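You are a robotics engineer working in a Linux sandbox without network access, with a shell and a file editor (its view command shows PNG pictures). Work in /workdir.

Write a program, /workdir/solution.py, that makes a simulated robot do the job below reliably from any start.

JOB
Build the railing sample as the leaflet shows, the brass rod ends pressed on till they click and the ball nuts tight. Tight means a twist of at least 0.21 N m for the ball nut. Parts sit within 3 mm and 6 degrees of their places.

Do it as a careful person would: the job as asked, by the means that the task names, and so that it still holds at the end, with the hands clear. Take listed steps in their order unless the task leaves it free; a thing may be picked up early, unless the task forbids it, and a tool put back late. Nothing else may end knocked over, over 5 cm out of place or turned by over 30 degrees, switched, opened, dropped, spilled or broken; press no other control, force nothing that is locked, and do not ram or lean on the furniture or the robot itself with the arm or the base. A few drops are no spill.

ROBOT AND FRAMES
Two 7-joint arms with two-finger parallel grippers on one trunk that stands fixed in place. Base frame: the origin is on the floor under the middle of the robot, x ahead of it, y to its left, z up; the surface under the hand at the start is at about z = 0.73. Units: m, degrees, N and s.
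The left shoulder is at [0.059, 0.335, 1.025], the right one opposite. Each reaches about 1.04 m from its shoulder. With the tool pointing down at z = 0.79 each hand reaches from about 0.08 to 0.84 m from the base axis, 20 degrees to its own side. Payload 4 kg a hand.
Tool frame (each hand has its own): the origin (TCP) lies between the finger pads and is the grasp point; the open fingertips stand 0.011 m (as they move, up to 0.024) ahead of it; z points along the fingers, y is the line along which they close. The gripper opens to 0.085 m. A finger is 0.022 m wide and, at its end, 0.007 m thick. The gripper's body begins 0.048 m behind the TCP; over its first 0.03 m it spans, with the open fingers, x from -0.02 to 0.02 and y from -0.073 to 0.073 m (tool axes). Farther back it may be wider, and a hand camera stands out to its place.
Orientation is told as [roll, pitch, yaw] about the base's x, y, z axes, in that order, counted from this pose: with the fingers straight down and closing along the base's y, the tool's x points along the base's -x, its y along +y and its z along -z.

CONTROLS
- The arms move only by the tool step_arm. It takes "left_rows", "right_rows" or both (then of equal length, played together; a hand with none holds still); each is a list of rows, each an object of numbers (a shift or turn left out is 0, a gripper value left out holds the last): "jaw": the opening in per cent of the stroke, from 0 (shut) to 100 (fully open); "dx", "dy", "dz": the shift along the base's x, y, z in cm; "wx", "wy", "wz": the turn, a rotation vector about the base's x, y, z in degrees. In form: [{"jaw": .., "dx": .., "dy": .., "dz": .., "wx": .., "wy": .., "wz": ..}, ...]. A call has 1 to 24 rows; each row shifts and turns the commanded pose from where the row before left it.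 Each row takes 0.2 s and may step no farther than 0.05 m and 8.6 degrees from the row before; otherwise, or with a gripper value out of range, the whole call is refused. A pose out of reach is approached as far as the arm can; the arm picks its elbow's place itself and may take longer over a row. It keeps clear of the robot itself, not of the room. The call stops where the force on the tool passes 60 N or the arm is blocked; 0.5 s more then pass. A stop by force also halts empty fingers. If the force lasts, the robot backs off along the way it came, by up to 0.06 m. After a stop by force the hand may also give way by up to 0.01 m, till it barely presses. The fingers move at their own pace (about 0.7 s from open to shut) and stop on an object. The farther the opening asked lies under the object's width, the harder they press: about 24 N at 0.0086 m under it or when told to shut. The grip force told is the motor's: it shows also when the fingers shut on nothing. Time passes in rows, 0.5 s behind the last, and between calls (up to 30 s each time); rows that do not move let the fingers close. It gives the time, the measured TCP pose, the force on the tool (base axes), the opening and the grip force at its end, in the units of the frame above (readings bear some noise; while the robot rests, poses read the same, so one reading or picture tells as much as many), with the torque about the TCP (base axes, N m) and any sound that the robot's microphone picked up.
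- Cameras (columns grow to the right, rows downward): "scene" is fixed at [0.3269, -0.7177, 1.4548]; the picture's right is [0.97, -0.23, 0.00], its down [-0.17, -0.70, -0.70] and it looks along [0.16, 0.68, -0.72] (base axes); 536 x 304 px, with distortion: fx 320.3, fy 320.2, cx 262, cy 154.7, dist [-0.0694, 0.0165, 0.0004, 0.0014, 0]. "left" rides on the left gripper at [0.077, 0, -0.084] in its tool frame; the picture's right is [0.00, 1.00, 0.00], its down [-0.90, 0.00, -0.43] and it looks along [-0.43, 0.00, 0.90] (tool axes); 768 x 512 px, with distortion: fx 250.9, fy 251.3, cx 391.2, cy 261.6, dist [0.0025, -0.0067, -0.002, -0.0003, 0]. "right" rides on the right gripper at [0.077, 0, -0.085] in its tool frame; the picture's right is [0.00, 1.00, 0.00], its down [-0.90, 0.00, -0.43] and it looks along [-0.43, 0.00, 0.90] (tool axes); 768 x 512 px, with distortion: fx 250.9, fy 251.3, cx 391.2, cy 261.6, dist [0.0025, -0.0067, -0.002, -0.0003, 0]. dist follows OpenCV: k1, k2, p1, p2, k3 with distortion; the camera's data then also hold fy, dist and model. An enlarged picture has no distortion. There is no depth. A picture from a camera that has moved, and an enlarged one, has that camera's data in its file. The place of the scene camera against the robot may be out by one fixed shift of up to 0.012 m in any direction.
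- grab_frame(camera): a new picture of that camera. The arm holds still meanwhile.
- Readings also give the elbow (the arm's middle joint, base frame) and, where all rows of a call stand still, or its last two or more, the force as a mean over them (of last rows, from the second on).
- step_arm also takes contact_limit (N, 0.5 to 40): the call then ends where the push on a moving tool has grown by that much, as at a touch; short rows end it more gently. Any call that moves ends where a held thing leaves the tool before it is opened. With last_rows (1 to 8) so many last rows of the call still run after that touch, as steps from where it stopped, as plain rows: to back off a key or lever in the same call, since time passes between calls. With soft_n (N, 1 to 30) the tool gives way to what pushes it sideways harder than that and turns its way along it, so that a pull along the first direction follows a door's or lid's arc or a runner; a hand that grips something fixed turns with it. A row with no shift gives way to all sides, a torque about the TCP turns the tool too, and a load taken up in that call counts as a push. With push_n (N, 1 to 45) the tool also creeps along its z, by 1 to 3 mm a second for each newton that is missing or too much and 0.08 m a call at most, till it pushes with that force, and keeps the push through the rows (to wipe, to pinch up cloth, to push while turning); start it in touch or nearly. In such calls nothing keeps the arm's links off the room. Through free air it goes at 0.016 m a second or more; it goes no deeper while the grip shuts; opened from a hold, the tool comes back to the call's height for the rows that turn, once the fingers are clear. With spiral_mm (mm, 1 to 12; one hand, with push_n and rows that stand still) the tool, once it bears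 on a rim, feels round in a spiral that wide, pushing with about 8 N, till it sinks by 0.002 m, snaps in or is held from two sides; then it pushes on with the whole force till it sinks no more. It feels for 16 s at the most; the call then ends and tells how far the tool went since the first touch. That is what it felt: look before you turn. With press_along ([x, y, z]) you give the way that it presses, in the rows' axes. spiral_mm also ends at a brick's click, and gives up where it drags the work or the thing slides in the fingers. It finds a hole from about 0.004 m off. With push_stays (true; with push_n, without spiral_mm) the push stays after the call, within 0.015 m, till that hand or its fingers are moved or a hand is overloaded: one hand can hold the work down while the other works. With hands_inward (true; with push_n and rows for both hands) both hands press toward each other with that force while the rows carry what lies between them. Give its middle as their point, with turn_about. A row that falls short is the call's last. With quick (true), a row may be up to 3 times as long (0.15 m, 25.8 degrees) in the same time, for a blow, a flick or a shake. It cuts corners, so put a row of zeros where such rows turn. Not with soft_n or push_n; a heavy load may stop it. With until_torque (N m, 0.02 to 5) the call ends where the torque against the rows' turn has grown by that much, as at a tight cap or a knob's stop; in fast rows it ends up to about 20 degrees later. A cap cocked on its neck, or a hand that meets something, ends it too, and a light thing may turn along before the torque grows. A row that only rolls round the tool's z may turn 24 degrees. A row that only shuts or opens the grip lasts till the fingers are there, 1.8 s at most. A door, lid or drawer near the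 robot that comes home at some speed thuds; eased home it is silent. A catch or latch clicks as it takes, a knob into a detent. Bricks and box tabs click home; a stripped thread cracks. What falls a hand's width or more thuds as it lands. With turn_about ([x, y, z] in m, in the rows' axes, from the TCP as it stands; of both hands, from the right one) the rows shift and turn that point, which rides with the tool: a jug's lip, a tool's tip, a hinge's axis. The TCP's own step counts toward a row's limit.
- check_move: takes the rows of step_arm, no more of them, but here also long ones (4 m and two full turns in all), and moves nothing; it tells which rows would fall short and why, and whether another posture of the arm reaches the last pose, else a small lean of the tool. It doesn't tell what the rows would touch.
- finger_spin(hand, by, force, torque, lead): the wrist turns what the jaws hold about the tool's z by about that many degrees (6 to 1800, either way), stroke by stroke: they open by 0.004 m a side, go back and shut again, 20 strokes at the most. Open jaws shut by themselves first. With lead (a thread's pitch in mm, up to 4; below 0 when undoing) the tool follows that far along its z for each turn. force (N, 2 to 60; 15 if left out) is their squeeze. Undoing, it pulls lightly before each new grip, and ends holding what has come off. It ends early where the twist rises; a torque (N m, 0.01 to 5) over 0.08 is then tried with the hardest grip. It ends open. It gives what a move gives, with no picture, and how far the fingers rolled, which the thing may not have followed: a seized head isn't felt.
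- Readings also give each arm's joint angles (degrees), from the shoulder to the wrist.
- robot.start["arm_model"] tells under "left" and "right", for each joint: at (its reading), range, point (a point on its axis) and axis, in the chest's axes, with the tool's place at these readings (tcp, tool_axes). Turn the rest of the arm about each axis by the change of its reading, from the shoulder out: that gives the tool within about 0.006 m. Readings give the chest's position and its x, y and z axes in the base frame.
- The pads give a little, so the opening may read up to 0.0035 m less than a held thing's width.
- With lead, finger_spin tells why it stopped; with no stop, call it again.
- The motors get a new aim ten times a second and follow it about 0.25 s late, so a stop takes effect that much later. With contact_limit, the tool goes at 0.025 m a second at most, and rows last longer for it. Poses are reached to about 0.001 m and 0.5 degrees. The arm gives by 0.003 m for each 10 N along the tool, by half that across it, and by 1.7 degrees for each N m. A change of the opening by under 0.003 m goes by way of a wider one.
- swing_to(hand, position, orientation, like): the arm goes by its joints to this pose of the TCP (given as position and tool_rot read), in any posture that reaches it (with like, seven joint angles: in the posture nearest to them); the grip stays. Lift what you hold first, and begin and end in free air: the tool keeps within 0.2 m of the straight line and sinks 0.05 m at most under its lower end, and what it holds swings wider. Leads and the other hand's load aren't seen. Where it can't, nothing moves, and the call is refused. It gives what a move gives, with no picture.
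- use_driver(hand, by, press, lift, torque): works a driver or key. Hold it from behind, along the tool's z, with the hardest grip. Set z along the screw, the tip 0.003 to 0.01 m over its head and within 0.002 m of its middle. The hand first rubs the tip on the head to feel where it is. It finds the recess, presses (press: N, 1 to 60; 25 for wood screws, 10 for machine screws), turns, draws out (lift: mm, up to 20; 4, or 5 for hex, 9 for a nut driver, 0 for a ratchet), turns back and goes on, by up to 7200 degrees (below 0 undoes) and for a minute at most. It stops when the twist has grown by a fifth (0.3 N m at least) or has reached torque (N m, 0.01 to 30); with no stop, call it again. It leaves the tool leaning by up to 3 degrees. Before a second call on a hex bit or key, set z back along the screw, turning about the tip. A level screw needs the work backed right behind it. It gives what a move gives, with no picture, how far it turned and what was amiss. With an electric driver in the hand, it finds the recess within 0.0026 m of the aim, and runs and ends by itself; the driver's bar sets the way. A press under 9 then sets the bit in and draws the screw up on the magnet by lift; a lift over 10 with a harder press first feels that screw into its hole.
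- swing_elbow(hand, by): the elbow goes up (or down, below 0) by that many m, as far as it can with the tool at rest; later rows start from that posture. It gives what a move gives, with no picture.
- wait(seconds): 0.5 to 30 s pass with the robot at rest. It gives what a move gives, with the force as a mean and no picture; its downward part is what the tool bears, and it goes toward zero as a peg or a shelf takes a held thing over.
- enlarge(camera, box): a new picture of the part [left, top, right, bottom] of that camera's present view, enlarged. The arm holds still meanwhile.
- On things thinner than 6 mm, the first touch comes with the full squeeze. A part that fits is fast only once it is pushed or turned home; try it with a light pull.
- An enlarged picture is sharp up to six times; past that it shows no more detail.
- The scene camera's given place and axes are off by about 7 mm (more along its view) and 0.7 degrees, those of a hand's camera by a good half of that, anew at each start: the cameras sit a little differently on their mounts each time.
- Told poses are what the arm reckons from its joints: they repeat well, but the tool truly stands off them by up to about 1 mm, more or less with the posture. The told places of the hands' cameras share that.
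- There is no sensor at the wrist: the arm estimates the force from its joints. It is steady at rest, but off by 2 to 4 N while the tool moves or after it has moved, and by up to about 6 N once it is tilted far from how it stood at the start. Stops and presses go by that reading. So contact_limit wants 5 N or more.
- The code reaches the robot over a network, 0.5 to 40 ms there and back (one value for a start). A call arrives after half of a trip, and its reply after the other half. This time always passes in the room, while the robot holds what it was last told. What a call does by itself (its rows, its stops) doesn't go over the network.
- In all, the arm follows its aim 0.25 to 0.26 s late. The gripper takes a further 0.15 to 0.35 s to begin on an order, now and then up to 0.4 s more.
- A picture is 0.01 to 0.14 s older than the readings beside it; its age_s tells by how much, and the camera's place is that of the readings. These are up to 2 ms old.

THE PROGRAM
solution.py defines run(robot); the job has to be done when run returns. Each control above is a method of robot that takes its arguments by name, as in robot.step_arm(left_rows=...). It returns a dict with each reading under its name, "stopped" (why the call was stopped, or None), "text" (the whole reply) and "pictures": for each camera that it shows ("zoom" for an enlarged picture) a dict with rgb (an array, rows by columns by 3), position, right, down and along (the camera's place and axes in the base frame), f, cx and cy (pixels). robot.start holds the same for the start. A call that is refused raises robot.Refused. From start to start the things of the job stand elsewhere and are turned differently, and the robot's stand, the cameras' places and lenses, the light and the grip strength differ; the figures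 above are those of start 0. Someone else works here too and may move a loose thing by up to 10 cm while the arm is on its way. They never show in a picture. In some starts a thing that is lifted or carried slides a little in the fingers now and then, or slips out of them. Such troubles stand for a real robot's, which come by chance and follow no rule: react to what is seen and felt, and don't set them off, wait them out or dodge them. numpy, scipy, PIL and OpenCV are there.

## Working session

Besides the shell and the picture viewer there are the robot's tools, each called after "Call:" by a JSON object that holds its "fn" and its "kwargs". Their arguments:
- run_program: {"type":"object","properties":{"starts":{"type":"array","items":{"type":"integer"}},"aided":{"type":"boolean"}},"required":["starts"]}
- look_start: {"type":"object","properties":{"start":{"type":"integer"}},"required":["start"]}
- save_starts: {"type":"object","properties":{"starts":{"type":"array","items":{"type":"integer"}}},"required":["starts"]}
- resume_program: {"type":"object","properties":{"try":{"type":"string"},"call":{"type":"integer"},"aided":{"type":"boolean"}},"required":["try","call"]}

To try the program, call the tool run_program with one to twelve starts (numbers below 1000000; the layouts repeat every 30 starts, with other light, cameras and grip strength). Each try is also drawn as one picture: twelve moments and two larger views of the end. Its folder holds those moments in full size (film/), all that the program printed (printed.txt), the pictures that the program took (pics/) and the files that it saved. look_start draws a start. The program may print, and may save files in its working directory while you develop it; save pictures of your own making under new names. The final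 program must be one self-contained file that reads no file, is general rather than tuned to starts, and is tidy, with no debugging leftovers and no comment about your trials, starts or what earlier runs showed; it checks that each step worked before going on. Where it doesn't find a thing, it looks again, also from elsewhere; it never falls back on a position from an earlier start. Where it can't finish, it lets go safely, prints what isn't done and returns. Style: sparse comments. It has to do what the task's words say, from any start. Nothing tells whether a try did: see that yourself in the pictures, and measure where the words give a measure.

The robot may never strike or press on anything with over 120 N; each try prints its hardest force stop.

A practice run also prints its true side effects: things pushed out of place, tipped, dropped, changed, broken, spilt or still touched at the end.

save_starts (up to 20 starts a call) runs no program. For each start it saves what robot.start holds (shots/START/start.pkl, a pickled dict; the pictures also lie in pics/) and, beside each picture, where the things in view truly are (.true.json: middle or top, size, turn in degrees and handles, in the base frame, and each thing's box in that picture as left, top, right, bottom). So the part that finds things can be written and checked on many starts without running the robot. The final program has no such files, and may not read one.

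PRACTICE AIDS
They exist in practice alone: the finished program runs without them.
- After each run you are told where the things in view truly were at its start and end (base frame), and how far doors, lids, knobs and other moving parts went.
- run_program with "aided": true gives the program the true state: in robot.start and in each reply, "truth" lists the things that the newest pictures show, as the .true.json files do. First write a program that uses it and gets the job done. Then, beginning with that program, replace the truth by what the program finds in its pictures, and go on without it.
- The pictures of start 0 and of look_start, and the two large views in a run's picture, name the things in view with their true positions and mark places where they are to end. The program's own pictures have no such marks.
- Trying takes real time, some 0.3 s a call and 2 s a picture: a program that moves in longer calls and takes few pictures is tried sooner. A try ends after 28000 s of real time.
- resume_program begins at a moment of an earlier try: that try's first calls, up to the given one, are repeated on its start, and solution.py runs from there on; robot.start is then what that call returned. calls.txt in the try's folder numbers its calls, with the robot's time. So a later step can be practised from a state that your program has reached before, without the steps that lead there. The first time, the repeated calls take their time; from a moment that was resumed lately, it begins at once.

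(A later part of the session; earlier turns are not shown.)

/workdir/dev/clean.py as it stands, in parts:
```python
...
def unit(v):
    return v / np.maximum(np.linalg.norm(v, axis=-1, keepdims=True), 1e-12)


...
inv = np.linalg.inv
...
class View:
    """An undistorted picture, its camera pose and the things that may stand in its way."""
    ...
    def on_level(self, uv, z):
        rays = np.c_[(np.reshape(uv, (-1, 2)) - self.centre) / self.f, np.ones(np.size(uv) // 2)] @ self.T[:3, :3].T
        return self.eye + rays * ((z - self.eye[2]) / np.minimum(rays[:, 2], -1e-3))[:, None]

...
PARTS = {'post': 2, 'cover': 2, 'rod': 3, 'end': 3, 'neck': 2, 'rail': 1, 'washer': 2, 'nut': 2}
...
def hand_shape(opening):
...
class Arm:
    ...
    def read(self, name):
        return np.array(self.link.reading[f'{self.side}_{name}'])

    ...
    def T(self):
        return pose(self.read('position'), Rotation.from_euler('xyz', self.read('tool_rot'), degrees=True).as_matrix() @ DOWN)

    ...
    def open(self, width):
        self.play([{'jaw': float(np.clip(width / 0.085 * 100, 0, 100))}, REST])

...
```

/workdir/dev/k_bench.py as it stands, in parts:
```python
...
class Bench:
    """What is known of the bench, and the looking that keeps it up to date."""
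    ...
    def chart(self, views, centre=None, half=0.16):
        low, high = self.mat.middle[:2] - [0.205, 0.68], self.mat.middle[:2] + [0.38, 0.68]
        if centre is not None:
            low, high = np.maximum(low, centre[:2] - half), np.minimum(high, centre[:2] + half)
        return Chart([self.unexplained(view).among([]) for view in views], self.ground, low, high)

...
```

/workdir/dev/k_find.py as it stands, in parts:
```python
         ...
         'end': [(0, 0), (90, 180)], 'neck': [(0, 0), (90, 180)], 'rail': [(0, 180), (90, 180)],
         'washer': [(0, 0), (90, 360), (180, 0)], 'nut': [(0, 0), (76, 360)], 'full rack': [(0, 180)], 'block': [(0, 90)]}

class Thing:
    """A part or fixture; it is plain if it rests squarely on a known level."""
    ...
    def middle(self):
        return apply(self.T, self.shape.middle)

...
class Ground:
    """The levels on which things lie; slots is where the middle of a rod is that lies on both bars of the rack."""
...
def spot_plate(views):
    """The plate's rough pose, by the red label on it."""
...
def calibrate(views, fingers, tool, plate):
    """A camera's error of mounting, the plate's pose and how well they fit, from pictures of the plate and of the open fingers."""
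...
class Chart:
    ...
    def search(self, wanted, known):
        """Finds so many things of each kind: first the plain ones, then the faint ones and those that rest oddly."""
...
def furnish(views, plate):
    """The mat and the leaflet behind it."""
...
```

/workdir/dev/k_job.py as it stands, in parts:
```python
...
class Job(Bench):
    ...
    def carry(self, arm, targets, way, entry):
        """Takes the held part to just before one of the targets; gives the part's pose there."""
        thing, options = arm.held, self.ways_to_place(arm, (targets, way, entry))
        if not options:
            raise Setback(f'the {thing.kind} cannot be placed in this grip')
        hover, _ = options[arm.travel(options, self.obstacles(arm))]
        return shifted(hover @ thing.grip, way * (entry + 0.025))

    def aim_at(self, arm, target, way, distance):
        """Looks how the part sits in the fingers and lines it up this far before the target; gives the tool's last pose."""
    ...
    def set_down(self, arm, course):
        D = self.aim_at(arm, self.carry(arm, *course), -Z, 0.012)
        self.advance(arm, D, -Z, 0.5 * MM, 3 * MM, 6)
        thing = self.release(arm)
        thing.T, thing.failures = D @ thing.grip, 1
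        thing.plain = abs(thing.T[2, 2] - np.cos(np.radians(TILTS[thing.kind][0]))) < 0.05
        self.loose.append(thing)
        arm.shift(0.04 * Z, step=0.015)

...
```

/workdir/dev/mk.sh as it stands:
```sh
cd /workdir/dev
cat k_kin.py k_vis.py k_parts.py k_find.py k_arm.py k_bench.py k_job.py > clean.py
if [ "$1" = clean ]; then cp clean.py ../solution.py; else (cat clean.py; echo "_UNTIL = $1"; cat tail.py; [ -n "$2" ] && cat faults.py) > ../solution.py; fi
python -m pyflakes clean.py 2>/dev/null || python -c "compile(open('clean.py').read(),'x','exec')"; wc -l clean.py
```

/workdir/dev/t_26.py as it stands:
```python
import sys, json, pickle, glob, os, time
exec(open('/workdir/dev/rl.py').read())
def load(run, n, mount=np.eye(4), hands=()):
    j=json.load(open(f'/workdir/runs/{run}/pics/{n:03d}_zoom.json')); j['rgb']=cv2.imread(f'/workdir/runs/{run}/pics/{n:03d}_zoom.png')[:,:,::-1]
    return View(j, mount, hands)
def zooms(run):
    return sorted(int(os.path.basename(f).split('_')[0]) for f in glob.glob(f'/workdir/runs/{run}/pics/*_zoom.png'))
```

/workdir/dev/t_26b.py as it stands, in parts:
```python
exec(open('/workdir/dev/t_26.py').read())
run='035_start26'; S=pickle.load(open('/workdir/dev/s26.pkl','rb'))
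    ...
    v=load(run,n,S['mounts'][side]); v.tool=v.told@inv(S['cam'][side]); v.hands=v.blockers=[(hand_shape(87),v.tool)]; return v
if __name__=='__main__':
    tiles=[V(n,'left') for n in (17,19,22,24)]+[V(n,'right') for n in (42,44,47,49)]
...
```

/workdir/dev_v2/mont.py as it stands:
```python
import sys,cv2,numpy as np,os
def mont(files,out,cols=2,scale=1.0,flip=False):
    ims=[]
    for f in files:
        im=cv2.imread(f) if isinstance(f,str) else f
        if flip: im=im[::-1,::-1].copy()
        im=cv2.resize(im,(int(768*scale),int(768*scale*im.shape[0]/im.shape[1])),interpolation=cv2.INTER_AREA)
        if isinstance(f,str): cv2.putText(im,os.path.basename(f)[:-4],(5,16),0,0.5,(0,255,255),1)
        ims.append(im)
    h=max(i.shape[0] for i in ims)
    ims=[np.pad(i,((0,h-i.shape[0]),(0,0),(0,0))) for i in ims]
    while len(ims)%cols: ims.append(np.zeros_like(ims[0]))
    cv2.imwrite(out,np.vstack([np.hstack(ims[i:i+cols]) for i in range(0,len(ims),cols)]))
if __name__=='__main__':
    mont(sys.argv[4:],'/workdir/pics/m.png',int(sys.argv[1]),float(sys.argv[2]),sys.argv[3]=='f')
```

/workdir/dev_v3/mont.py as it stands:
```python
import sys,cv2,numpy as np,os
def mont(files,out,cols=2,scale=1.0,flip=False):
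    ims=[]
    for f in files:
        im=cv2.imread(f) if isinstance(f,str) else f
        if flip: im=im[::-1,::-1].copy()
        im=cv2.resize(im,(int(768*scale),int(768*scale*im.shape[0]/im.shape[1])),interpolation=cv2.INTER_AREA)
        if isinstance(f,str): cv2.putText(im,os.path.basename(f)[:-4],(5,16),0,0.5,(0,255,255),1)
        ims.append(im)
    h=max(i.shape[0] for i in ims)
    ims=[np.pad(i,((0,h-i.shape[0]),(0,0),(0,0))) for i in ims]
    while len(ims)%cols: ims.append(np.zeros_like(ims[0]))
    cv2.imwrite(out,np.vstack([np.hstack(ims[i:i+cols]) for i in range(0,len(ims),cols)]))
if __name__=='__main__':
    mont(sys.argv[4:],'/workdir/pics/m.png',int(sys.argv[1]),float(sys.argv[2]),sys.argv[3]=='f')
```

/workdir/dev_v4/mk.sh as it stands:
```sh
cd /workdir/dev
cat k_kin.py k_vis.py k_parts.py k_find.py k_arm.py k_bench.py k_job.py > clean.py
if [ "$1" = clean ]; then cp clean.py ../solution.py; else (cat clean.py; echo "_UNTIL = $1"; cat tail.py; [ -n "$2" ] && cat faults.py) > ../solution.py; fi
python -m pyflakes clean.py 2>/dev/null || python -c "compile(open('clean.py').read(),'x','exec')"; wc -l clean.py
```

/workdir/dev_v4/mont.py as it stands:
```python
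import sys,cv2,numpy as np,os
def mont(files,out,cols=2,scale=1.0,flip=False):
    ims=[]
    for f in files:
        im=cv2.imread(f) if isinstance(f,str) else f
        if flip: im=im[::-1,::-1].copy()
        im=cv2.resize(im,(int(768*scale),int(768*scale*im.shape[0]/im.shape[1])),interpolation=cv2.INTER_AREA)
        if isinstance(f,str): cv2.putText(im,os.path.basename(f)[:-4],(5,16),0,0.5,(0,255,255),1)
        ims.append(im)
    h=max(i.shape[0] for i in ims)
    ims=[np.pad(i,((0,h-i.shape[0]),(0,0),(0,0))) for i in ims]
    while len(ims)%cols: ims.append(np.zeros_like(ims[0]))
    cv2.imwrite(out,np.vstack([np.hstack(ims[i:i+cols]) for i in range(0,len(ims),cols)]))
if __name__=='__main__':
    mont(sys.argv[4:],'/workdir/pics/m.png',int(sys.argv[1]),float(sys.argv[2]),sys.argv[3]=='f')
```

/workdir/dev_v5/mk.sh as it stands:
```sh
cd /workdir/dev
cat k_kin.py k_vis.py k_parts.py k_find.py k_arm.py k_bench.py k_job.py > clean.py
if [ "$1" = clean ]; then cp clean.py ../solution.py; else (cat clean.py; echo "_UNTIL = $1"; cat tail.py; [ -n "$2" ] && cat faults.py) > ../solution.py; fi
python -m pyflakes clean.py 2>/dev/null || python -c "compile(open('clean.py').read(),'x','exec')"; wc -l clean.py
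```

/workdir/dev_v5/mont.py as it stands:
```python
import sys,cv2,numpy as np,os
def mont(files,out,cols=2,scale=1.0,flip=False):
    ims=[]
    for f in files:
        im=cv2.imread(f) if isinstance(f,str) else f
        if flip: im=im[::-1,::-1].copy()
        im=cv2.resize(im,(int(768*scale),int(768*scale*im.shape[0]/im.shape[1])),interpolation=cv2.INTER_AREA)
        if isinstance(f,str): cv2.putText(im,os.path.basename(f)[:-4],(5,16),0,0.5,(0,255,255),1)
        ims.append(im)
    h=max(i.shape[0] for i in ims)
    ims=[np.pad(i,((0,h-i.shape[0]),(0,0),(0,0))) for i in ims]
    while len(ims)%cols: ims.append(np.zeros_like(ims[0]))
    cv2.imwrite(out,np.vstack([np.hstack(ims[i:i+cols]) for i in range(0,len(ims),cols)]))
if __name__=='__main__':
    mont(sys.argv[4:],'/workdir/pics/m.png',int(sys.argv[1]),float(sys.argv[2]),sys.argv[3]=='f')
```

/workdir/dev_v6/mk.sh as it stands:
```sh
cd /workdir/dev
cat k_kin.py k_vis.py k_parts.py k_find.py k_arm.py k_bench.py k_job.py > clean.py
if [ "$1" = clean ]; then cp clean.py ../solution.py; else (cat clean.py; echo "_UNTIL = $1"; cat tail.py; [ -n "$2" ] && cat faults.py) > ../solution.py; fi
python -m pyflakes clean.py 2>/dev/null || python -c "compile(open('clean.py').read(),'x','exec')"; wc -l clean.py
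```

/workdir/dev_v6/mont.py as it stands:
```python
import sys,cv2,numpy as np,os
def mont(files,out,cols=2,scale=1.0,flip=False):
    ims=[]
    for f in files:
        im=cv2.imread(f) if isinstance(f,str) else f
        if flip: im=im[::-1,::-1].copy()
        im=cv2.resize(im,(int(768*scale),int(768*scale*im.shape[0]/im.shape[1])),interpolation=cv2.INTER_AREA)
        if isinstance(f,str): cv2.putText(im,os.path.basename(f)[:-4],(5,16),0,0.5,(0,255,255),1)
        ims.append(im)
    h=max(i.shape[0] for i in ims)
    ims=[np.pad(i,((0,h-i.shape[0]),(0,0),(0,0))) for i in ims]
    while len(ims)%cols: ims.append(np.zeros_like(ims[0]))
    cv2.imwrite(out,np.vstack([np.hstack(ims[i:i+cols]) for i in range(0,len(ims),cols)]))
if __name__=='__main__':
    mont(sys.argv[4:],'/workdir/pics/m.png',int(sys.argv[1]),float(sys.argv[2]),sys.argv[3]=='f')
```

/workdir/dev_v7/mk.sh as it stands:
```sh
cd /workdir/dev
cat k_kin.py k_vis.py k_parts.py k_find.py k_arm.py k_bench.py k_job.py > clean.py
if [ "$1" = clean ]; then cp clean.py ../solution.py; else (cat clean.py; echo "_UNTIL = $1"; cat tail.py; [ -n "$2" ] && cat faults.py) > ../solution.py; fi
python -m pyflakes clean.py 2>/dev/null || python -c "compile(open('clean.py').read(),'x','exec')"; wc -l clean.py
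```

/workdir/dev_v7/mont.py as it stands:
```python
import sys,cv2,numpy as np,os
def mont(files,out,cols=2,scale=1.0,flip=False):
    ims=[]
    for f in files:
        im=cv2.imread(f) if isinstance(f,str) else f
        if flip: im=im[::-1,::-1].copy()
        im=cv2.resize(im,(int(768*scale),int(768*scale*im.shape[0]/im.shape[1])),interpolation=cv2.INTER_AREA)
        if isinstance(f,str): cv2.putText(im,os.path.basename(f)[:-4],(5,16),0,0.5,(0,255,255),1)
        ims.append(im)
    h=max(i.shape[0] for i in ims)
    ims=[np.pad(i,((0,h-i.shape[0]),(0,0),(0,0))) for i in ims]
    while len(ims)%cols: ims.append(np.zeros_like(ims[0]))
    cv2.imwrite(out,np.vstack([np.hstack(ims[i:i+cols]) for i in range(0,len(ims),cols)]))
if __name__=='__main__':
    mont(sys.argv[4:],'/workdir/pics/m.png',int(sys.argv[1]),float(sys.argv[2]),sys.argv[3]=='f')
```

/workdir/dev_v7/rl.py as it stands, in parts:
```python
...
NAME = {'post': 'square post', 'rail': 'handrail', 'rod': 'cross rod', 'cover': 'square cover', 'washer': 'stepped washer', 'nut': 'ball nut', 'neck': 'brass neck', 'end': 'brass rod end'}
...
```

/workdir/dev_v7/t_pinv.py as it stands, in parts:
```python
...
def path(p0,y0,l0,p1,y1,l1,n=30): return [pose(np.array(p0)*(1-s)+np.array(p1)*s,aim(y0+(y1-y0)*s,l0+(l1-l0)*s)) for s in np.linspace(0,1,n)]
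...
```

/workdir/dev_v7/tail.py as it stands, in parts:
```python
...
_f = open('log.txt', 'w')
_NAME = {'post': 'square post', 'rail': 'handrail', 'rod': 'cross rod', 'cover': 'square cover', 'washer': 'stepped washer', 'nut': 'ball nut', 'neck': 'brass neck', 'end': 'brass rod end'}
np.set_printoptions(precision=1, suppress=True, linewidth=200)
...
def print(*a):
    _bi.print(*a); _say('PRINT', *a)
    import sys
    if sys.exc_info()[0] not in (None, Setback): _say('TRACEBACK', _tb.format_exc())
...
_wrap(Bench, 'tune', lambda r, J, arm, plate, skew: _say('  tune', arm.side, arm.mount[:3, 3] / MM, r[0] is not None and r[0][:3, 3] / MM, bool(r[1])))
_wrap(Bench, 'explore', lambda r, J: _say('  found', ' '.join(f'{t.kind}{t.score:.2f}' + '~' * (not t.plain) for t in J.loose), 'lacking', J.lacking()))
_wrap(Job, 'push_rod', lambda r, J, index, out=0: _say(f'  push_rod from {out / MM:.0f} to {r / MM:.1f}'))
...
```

View /workdir/pics/m.png

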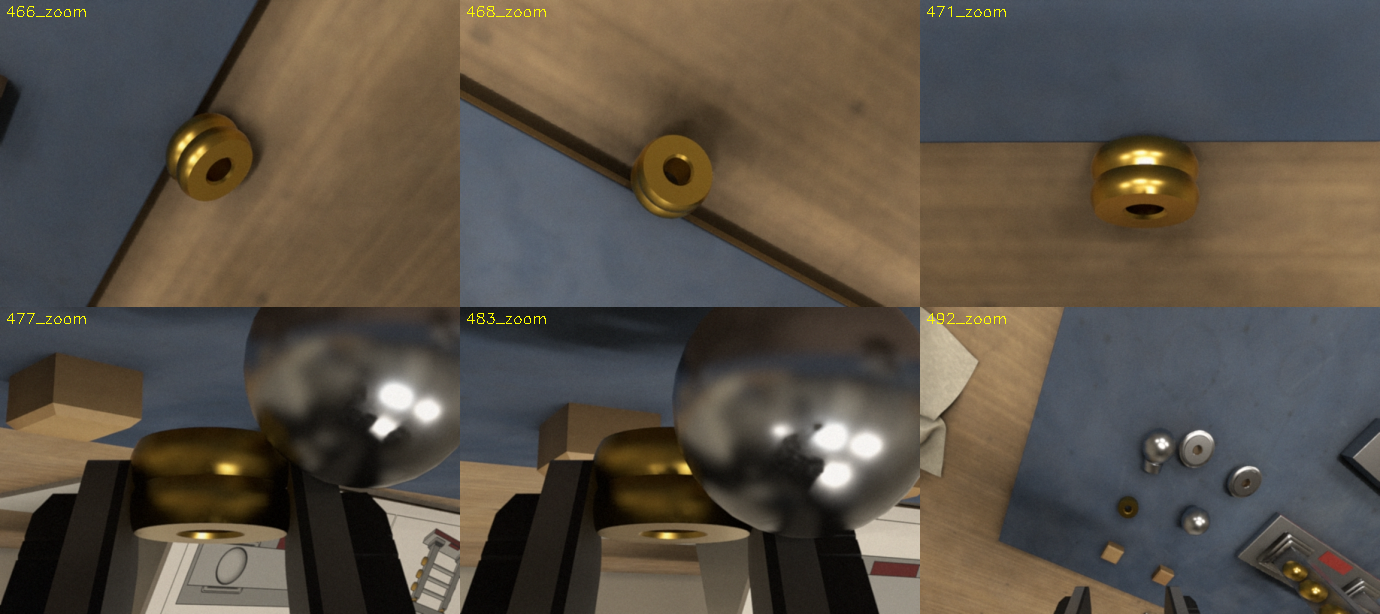

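Call:
{"fn": "save_starts", "kwargs": {"starts": [20,21,22,23,24,25,27,28,29,109,120]}}

```text
shots/20: start.pkl, pics/000_scene.true.json, pics/000_right.true.json, pics/000_left.true.json
shots/21: start.pkl, pics/000_scene.true.json, pics/000_right.true.json, pics/000_left.true.json
shots/22: start.pkl, pics/000_scene.true.json, pics/000_right.true.json, pics/000_left.true.json
shots/23: start.pkl, pics/000_scene.true.json, pics/000_right.true.json, pics/000_left.true.json
shots/24: start.pkl, pics/000_scene.true.json, pics/000_right.true.json, pics/000_left.true.json
shots/25: start.pkl, pics/000_scene.true.json, pics/000_right.true.json, pics/000_left.true.json
shots/27: start.pkl, pics/000_scene.true.json, pics/000_right.true.json, pics/000_left.true.json
shots/28: start.pkl, pics/000_scene.true.json, pics/000_right.true.json, pics/000_left.true.json
shots/29: start.pkl, pics/000_scene.true.json, pics/000_right.true.json, pics/000_left.true.json
shots/109: start.pkl, pics/000_scene.true.json, pics/000_right.true.json, pics/000_left.true.json
shots/120: start.pkl, pics/000_scene.true.json, pics/000_right.true.json, pics/000_left.true.json
```

```bash
cd /workdir; cat > dev/t_sv.py <<'EOF'
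exec(open('/workdir/dev/t_26.py').read())
class R: pass
def survey(s):
    run=f'035_start{s}'; start=pickle.load(open(f'/workdir/shots/{s}/start.pkl','rb'))
    r=R(); r.start=start; b=Bench(r); Z_=zooms(run); allv=[]
    cache=f'/tmp/sv{s}.pkl'; C=pickle.load(open(cache,'rb')) if os.path.exists(cache) else {}
    plate=C.get('plate') if C else spot_plate([View(p) for p in start['pictures'].values()])
    for arm,ns in ((b.left,Z_[:9]),(b.right,Z_[9:18])):
        vs=[load(run,n) for n in ns]
        for v in vs:
            v.tool=v.told@inv(arm.camera); v.hands=v.blockers=[(hand_shape(87),v.tool)]
        views,fingers,tiles=vs[:4],vs[4],vs[5:]
        fingers.blockers=[]
        if arm.side not in C: C[arm.side],plate,q=calibrate(views+tiles[:2],fingers,fingers.tool,plate)
        for v in tiles: v.T=v.told@C[arm.side]
        allv+=tiles
    if 'plate' not in C:
        C['plate']=plate; m,l=furnish(allv,plate); C['mat'],C['leaflet']=m.T,l.T; pickle.dump(C,open(cache,'wb'))
    b.plate=Thing('plate',plate); b.mat=Thing('mat',C['mat']); b.ground,b.fixtures=Ground(b.mat,b.plate),[b.plate,Thing('leaflet',C['leaflet'])]
    truth=[]
    for c in ('scene','left','right'):
        for t in json.load(open(f'/workdir/shots/{s}/pics/000_{c}.true.json'))['things']:
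            if not any(np.linalg.norm(np.subtract(t['centre'],u['centre']))<0.005 for u in truth): truth.append(t)
    return b,allv,truth
def report(s,found,truth):
    out=[]
    for t in found:
        if t.kind in('block','full rack'): continue
        u=min(truth,key=lambda u:np.linalg.norm(t.middle-u['centre'])); d=np.linalg.norm(t.middle-u['centre'])
        tag='' if d<0.012 and u['name']==NAME[t.kind] else f"(={u['name']})" if d<0.02 else f'(?{t.middle[:2]})'
        out.append(f'{t.kind}{t.score:.2f}'+'~'*(not t.plain)+tag)
    miss=[(u['name'],u['centre']) for u in truth if u['name']!='cross rod' and not any(np.linalg.norm(t.middle-u['centre'])<0.012 and NAME.get(t.kind)==u['name'] for t in found)]
    print(s,' '.join(out),'MISSED',miss,flush=True)
WANTED = {kind: count for kind, count in PARTS.items() if kind != 'rod'} | {'full rack': 1, 'block': 2}
if __name__=='__main__':
  for s in sys.argv[1:]:
    b,allv,truth=survey(s)
    report(s,b.chart(allv).search(WANTED,b.things),truth)
EOF
(timeout 280 python dev/t_sv.py 25 20 21 22 23 24 > /tmp/a.txt 2>&1 & timeout 280 python dev/t_sv.py 26 27 28 29 109 120 > /tmp/b.txt 2>&1; wait); cat /tmp/a.txt /tmp/b.txt; grep -h " found " runs/034_*/log.txt runs/029_*/log.txt | cut -c1-260
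```

```text
25 neck0.75 end0.75 rail0.73 end0.65 cover0.64 cover0.64 washer0.61 washer0.59 nut0.56 post0.52 nut0.52 end0.57~(?[ 0.444 -0.336]) post0.42~ neck0.41~ MISSED []
20 neck0.75 end0.74 cover0.68 neck0.66 cover0.65 rail0.65 end0.60(?[ 0.406 -0.349]) end0.56 washer0.55 washer0.55 post0.49 nut0.44~ nut0.42~ post0.41~ MISSED []
21 neck0.83 end0.74 neck0.71 end0.71 rail0.70 cover0.67 end0.64(?[ 0.387 -0.323]) nut0.64 cover0.63 nut0.61 post0.55 washer0.54 washer0.53 post0.51~ MISSED []
22 end0.83 neck0.82 neck0.79 cover0.67 rail0.66 post0.64 cover0.64 end0.61(?[ 0.48  -0.116]) washer0.57 end0.57 nut0.56 post0.56 washer0.54 nut0.51 MISSED []
23 neck0.83 end0.81 neck0.77 end0.76(?[ 0.494 -0.353]) end0.74 cover0.67 rail0.66 cover0.63 washer0.60 washer0.55 nut0.54 post0.47 nut0.46 post0.45 MISSED []
24 rail0.83 neck0.79 end0.78 nut0.70 end0.69(?[ 0.456 -0.401]) end0.65 cover0.64 cover0.62 post0.61 washer0.59 post0.58 washer0.56 nut0.51 neck0.55~ MISSED []
26 neck0.81 neck0.80 rail0.76 end0.75 end0.70 cover0.68 cover0.63 post0.60 washer0.57 nut0.54 nut0.46(=stepped washer) post0.46 end0.58~(?[ 0.525 -0.331]) washer0.47~(?[0.592 0.357]) MISSED [('stepped washer', [0.533, -0.16, 0.754]), ('ball nut', [0.376, -0.056, 0.763])]
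27 neck0.82 rail0.74 end0.73 end0.71 neck0.67 nut0.61 post0.60 washer0.57 end0.54(?[ 0.338 -0.132]) washer0.54 cover0.52 post0.51 nut0.44 cover0.45~(?[ 0.523 -0.504]) MISSED [('square cover', [0.635, 0.281, 0.744])]
28 neck0.82 end0.79 rail0.75 neck0.75 post0.74 end0.72(?[ 0.412 -0.436]) cover0.68 cover0.64 washer0.58 post0.58 washer0.56 end0.56 nut0.52 nut0.34~ MISSED []
29 rail0.85 neck0.80 end0.77 neck0.72 end0.70 cover0.68 post0.62 cover0.60 post0.56 washer0.55 washer0.53 end0.67~(?[ 0.641 -0.435]) nut0.45~ nut0.35~ MISSED []
109 neck0.75 end0.75 rail0.74 post0.66 cover0.65 end0.65 neck0.63 post0.62 nut0.59 nut0.59 cover0.57 washer0.54 washer0.50 end0.68~(?[ 0.871 -0.319]) MISSED []
120 neck0.80 neck0.76 rail0.71 end0.71 end0.66(?[ 0.355 -0.103]) end0.63 cover0.63 cover0.60 washer0.59 washer0.57 nut0.55 post0.52 nut0.51 post0.43~ MISSED []
    63 c40 p18   found rail0.82 end0.79 neck0.79 end0.78 neck0.76 end0.75 nut0.67 cover0.62 post0.60 rod0.59 rod0.59 rod0.59 cover0.59 washer0.59 washer0.58 post0.51 nut0.34~ lacking {}
    61 c40 p18   found end0.81 rail0.80 end0.79 neck0.77 end0.76 cover0.66 nut0.64 cover0.63 rod0.58 rod0.58 rod0.58 washer0.56 washer0.55 post0.53 nut0.51 post0.47 neck0.66~ lacking {}
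    63 c40 p18   found rail0.79 neck0.78 end0.75 neck0.73 cover0.65 end0.64 end0.61 nut0.60 nut0.58 washer0.58 rod0.57 rod0.57 rod0.57 cover0.57 post0.57 post0.56 washer0.51 lacking {}
    76 c42 p18   found neck0.76 rail0.76 neck0.75 end0.66 cover0.65 cover0.63 end0.56 washer0.55 nut0.54 washer0.53 rod0.52 rod0.52 rod0.52 end0.51 post0.47 post0.44 nut0.36~ lacking {}
    62 c40 p18   found neck0.76 end0.76 rail0.74 end0.74 neck0.74 end0.69 cover0.67 washer0.62 rod0.62 rod0.62 rod0.62 cover0.61 washer0.58 nut0.55 post0.52 nut0.51 post0.50 lacking {}
    69 c42 p18   found neck0.73 end0.70 nut0.63 nut0.63 post0.58 post0.58 neck0.57 cover0.56 rod0.56 rod0.56 rod0.56 cover0.56 washer0.54 washer0.52 end0.50 rail0.46 end0.70~ lacking {}
    62 c40 p18   found neck0.77 rail0.77 neck0.75 end0.74 end0.72 end0.71 cover0.63 cover0.62 post0.60 washer0.59 nut0.58 rod0.58 rod0.58 rod0.58 nut0.57 post0.55 washer0.55 lacking {}
    69 c42 p18   found neck0.80 end0.77 rail0.75 cover0.69 end0.67 neck0.64 cover0.63 post0.62 washer0.55 rod0.55 rod0.55 rod0.55 washer0.54 nut0.53 post0.50 nut0.48 end0.65~ lacking {}
    63 c40 p18   found neck0.81 rod0.64 rod0.64 rod0.64 cover0.61 end0.60 nut0.57 washer0.56 cover0.50 neck0.49 nut0.48 end0.47 rail0.47 washer0.45 end0.36~ lacking {'post': 2}
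    68 c42 p18   found neck0.84 rail0.82 neck0.82 post0.72 end0.70 cover0.66 end0.62 washer0.60 rod0.58 rod0.58 rod0.58 washer0.58 nut0.58 nut0.55 post0.49 end0.53~ cover0.42~ lacking {}
    63 c40 p18   found rail0.87 neck0.78 end0.76 end0.76 end0.75 neck0.75 rod0.64 rod0.64 rod0.64 nut0.64 post0.59 cover0.59 cover0.59 washer0.58 post0.57 washer0.55 nut0.23~ lacking {}
   382 c180 p45 PRINT cover 2: swing_to was refused: it found no way there; nothing moved
   594 c277 p63 PRINT rod 2: swing_to was refused: it found no way there; nothing moved
   606 c282 p64 PRINT rod 2: swing_to was refused: it found no way there; nothing moved
   621 c288 p65 PRINT rod 2: swing_to was refused: it found no way there; nothing moved
  1532 c735 p151 PRINT nut 2: swing_to was refused: it found no way there; nothing moved
    61 c40 p18   found end0.84 end0.79 rail0.79 neck0.75 end0.72 cover0.69 cover0.67 nut0.64 rod0.60 rod0.60 rod0.60 washer0.57 nut0.55 post0.55 washer0.54 post0.49 neck0.68~ lacking {}
    68 c42 p18   found neck0.82 neck0.78 rail0.77 end0.68 cover0.66 end0.63 end0.62 washer0.62 nut0.60 cover0.60 rod0.58 rod0.58 rod0.58 nut0.53 post0.53 washer0.52 post0.41~ lacking {}
    62 c40 p18   found neck0.77 end0.76 rail0.75 neck0.72 end0.66 cover0.64 cover0.63 end0.63 rod0.61 rod0.61 rod0.61 nut0.59 washer0.58 nut0.57 post0.57 washer0.54 post0.53 lacking {}
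    63 c40 p18   found neck0.78 neck0.76 rail0.75 end0.73 end0.69 cover0.67 washer0.64 cover0.64 nut0.61 end0.59 washer0.59 rod0.57 rod0.57 rod0.57 post0.49 post0.47 nut0.36~ lacking {}
    61 c40 p18   found rail0.77 end0.75 end0.71 end0.70 neck0.67 neck0.67 cover0.65 washer0.61 cover0.61 rod0.57 rod0.57 rod0.57 nut0.56 washer0.55 post0.45 nut0.46~ post0.37~ lacking {}
    62 c40 p18   found end0.78 rail0.77 neck0.77 end0.77 neck0.75 end0.74 nut0.69 nut0.67 post0.61 cover0.60 cover0.59 washer0.56 rod0.55 rod0.55 rod0.55 washer0.53 post0.21~ lacking {}
    62 c40 p18   found end0.79 neck0.75 rail0.73 post0.72 neck0.70 end0.70 end0.69 washer0.59 rod0.59 rod0.59 rod0.59 washer0.58 nut0.53 cover0.53 nut0.49 post0.47 cover0.40~ lacking {}
    60 c40 p18   found end0.81 neck0.79 neck0.78 rail0.72 end0.66 end0.65 nut0.62 cover0.61 rod0.60 rod0.60 rod0.60 washer0.59 cover0.59 nut0.59 washer0.57 post0.43~ post0.23~ lacking {}
    81 c44 p18   found rail0.82 neck0.78 end0.70 cover0.67 cover0.65 end0.63 post0.61 end0.60 washer0.60 nut0.55 rod0.53 rod0.53 rod0.53 post0.53 washer0.52 nut0.52 neck0.52~ lacking {}
```

```bash
cd /workdir; cat > dev/t_25.py <<'EOF'
__name__='x'
exec(open('/workdir/dev/t_sv.py').read())
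b,allv,truth=survey(25); C=pickle.load(open('/tmp/sv25.pkl','rb'))
print([(u['name'],u['centre']) for u in truth if u['name'] in('ball nut','brass neck','stepped washer')])
v=load('035_start25',477,C['right'])
ray=v.T[:3,:3]@unit(np.r_[(np.array([365/0.6,(368-307)/0.6])-v.centre)/v.f,1])
print('nut seen at',v.eye+ray*0.017*v.f/(120/0.6), 'tool',(v.told@inv(b.right.camera))[:3,3])
v=load('035_start25',492,C['right'])
for uv in ((1158-920,445-307),(1195-920,521-307),(1127-920,508-307)): print(v.on_level(np.array(uv)/0.6,0.762))
EOF
python dev/t_25.py
```

```text
[('brass neck', [0.613, -0.068, 0.749]), ('stepped washer', [0.483, -0.09, 0.754]), ('brass neck', [0.723, -0.155, 0.743]), ('stepped washer', [0.483, -0.16, 0.754]), ('ball nut', [0.587, -0.268, 0.763]), ('ball nut', [0.546, -0.114, 0.763])]
nut seen at [ 0.546 -0.186  0.768] tool [ 0.565 -0.199  0.8  ]
[[ 0.499 -0.199  0.762]]
[[ 0.548 -0.113  0.762]]
[[ 0.574 -0.194  0.762]]
```

```bash
cd /workdir; python - <<'EOF'
def sub(f,a,b):
    s=open(f).read(); assert s.count(a)==1,(f,a,s.count(a)); open(f,'w').write(s.replace(a,b))
sub('dev/k_job.py',"D = self.aim_at(arm, self.carry(arm, *course), -Z, 0.012)","D = self.aim_at(arm, self.carry(arm, *course), -Z, 0.025)")
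import glob,os
for s in (120,28):
    fs=sorted(int(os.path.basename(f).split('_')[0]) for f in glob.glob(f'/workdir/runs/035_start{s}/pics/*_zoom.png'))
    en=[l.split() for l in open(f'/workdir/runs/035_start{s}/calls.txt') if 'enlarge' in l]
    w=[l.split()[0] for l in open(f'/workdir/runs/035_start{s}/calls.txt') if 'wait' in l]
    print(s,'waits',w); print([(int(c[0]),f) for c,f in zip(en,fs) if int(w[0])-50<int(c[0])<int(w[-1])+40])
EOF
cat dev/pm.sh; sh dev/mk.sh clean; (sh dev/pm.sh 1 2 3 4 > /tmp/pm.txt 2>&1 &)
```

```text
120 waits ['232', '273', '314']
[(189, 222), (202, 236), (205, 240), (207, 242), (211, 246), (218, 254), (225, 261), (234, 270), (243, 280), (245, 282), (247, 284), (249, 286), (253, 291), (259, 297), (266, 304), (275, 314), (284, 323), (286, 325), (288, 328), (290, 330), (294, 334), (300, 340), (307, 348), (316, 357), (326, 368), (328, 370), (330, 372), (332, 374), (336, 378), (344, 387)]
28 waits ['229']
[(182, 214), (198, 231), (201, 235), (203, 237), (207, 241), (215, 250), (222, 257), (231, 267), (240, 276), (242, 278), (244, 280), (246, 282), (250, 287), (258, 295), (265, 303)]
export OMP_NUM_THREADS=1 OPENBLAS_NUM_THREADS=1
cd /workdir/dev; echo $@ | tr ' ' '\n' | timeout 570 xargs -P2 -I{} sh -c 'python mock.py {} > /tmp/m{}.txt 2>&1'
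for s in $@; do grep -v "sample is built" /tmp/m$s.txt | awk '!seen[$0]++' | cut -c1-260; done
1994 clean.py
```

```bash
cd /workdir; python dev/mont.py 4 0.45 n $(for n in 240 242 246 254 261 270 284 286 291 297 304 314 330 334 340 348 357 374 378 387; do echo runs/035_start120/pics/${n}_zoom.png; done); sed -n '205,243p' runs/035_start120/calls.txt | tr '\n' ';'
```

```text
205 409.5 s enlarge;206 413.1 s step_arm;207 413.2 s enlarge;208 414.7 s step_arm;209 420.2 s step_arm;210 421.8 s step_arm;211 421.8 s enlarge;212 422.9 s step_arm;213 423.8 s step_arm;214 426.0 s step_arm;215 427.3 s step_arm;216 428.4 s step_arm;217 431.6 s step_arm;218 431.7 s enlarge;219 433.2 s step_arm;220 434.2 s step_arm;221 435.1 s step_arm;222 436.4 s step_arm;223 437.6 s step_arm;224 438.7 s step_arm;225 438.7 s enlarge;226 440.2 s step_arm;227 441.1 s step_arm;228 442.0 s step_arm;229 443.4 s step_arm;230 444.6 s step_arm;231 445.8 s step_arm;232 447.3 s wait;233 452.4 s step_arm;234 452.4 s enlarge;235 453.5 s step_arm;236 454.4 s step_arm;237 455.4 s step_arm;238 456.3 s step_arm;239 458.0 s step_arm;240 459.3 s step_arm;241 460.4 s step_arm;242 463.9 s step_arm;243 463.9 s enlarge;
```

View /workdir/pics/m.png

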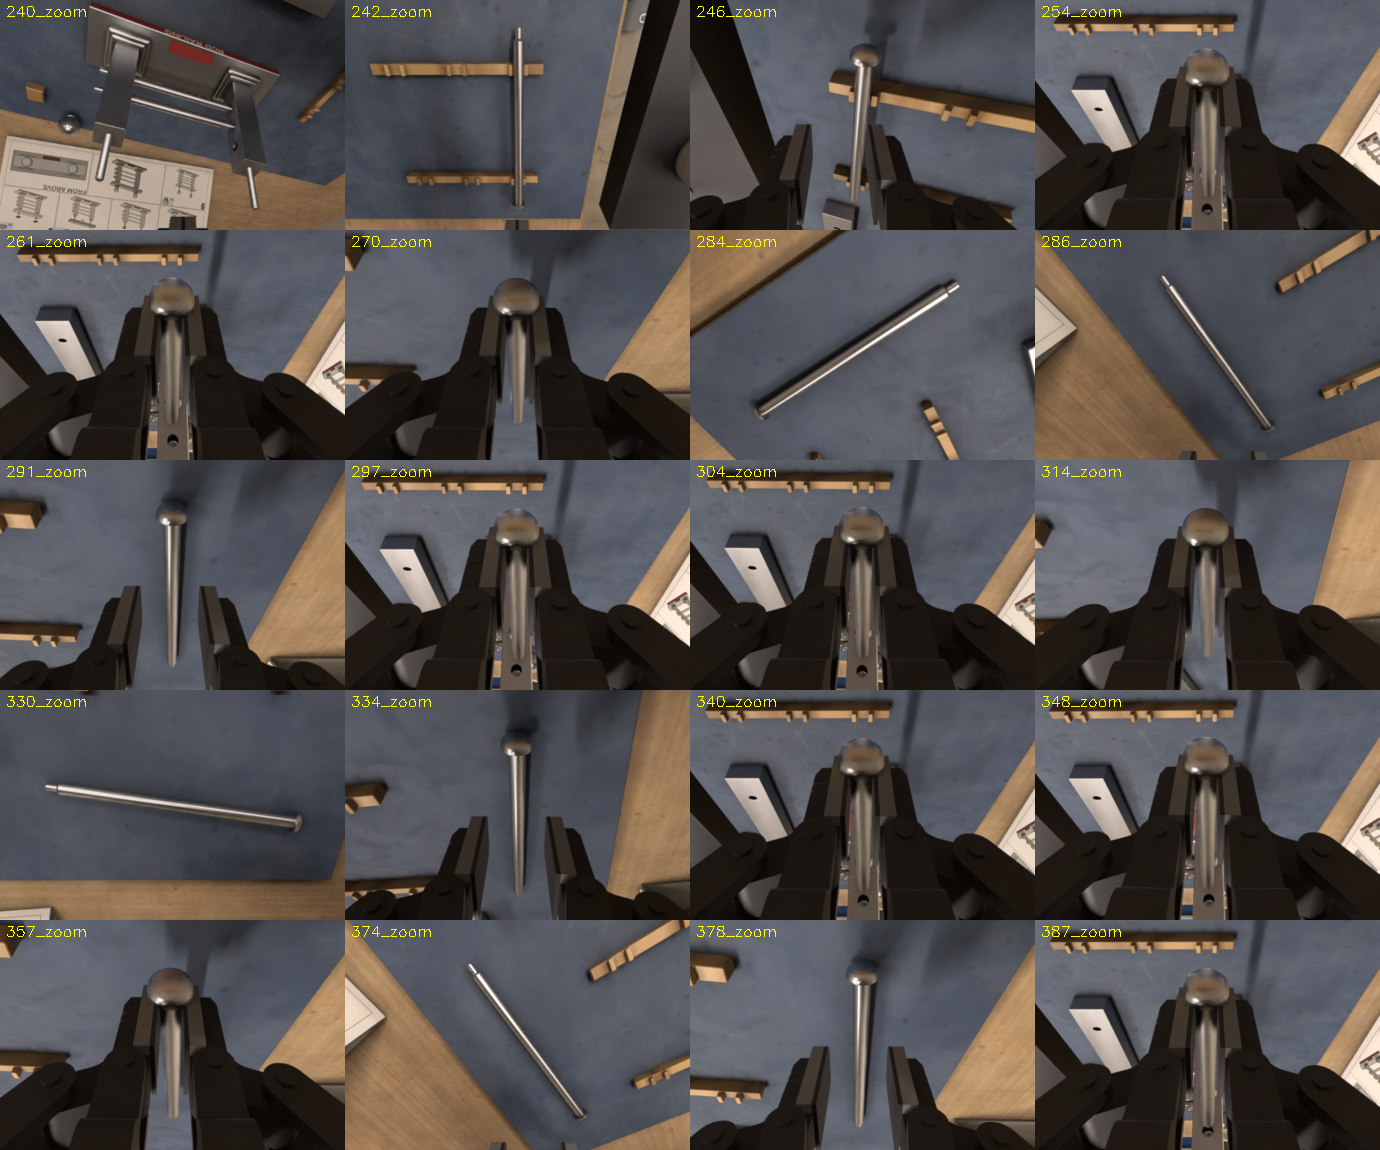

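```bash
cd /workdir; for i in $(seq 1 28); do pgrep -f mock.py >/dev/null || break; sleep 10; done; cat /tmp/pm.txt; tail -n 3 /tmp/m1.txt /tmp/m2.txt /tmp/m3.txt /tmp/m4.txt | cut -c1-250; diff dev_v7/solution_clean.py solution.py
```

```text
1 [0.478 0.01 ] t 1019 calls 490 pics 127 cpu 60 ['rod [-43, -37]', 'rod [-43, -37]', 'rod [-43, -37]', 'restage nut [-0.02 -0.51 -0.01] t0.2>1.0']
2 [ 0.578 -0.04 ] t 1024 calls 492 pics 128 cpu 60 ['rod [-43, -37]', 'rod [-43, -37]', 'rod [-43, -37]', 'restage nut [ 0.21 -0.34 -0.01] t0.2>1.0']
3 [ 0.578 -0.09 ] t 1002 calls 486 pics 126 cpu 76 ['restage cover [ 0.16  0.04 -0.01] t1.0>1.0']
4 [0.528 0.11 ] t 1075 calls 502 pics 134 cpu 67 ['cover cost 12', 'restage cover [ 0.25 -0.41 -0.02] t-1.0>0.3', 'rod [-43, -37]']
==> /tmp/m1.txt <==
the sample is built
1 [0.478 0.01 ] t 1019 calls 490 pics 127 cpu 60 ['rod [-43, -37]', 'rod [-43, -37]', 'rod [-43, -37]', 'restage nut [-0.02 -0.51 -0.01] t0.2>1.0']

==> /tmp/m2.txt <==
the sample is built
2 [ 0.578 -0.04 ] t 1024 calls 492 pics 128 cpu 60 ['rod [-43, -37]', 'rod [-43, -37]', 'rod [-43, -37]', 'restage nut [ 0.21 -0.34 -0.01] t0.2>1.0']

==> /tmp/m3.txt <==
the sample is built
3 [ 0.578 -0.09 ] t 1002 calls 486 pics 126 cpu 76 ['restage cover [ 0.16  0.04 -0.01] t1.0>1.0']

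==> /tmp/m4.txt <==
the sample is built
4 [0.528 0.11 ] t 1075 calls 502 pics 134 cpu 67 ['cover cost 12', 'restage cover [ 0.25 -0.41 -0.02] t-1.0>0.3', 'rod [-43, -37]']
480a481
> LOOKALIKES = {'neck': ['end'], 'end': ['neck'], 'washer': ['nut'], 'nut': ['washer']}
1105c1106
<         self.missed, self.phantoms = {}, []
---
>         self.missed, self.phantoms, self.reviewed = {}, [], set()
1239a1241,1247
>     def review(self, kind):
>         """Looks closely, once each, at the parts for which one of this kind may have been taken."""
>         for thing in [thing for thing in self.loose if thing.kind in LOOKALIKES.get(kind, []) and thing not in self.reviewed]:
>             self.reviewed.add(thing)
>             thing.failures = max(thing.failures, 1)
>             self.inspect(self.nearest_arms(thing.middle)[0], thing)
> 
1250a1259
>             self.review(kind)
1271,1273c1280,1283
<             kinds = BRASS if thing.kind in BRASS else [thing.kind]
<             guesses = [seen] + [study(views, thing.taken_for(kind), self.ground) for kind in kinds if views]
<             seen = max(filter(None, guesses), key=lambda guess: guess.merit, default=None)
---
>             kinds = [thing.kind] + [kind for kind in LOOKALIKES.get(thing.kind, []) if (kind, PARTS[kind] - 1) not in self.built]
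>             guesses = filter(None, [seen] + [study(views, thing.taken_for(kind), self.ground) for kind in kinds if views])
>             guesses = [guess for guess in guesses if guess.kind == thing.kind or guess.score > SURE]
>             seen = max(guesses, key=lambda guess: guess.merit, default=None)
1566c1576
<             self.fixtures.append(Thing('block', shifted(thing.T, -0.012 * Z)))
---
>             self.unseen = np.vstack([self.unseen, Thing('block', shifted(thing.T, -0.012 * Z)).cloud])
1612c1622
<         D = self.aim_at(arm, self.carry(arm, *course), -Z, 0.012)
---
>         D = self.aim_at(arm, self.carry(arm, *course), -Z, 0.025)
```

```bash
cd /workdir; mkdir -p dev_v8 && cp dev/k_*.py dev/mk.sh dev_v8/ && cp solution.py dev_v8/solution_clean.py; python -m pyflakes solution.py; grep -n "open(\|pickle\|truth" solution.py | grep -v "arm.open\|def open"
```

```text
python3.13: No module named pyflakes
```

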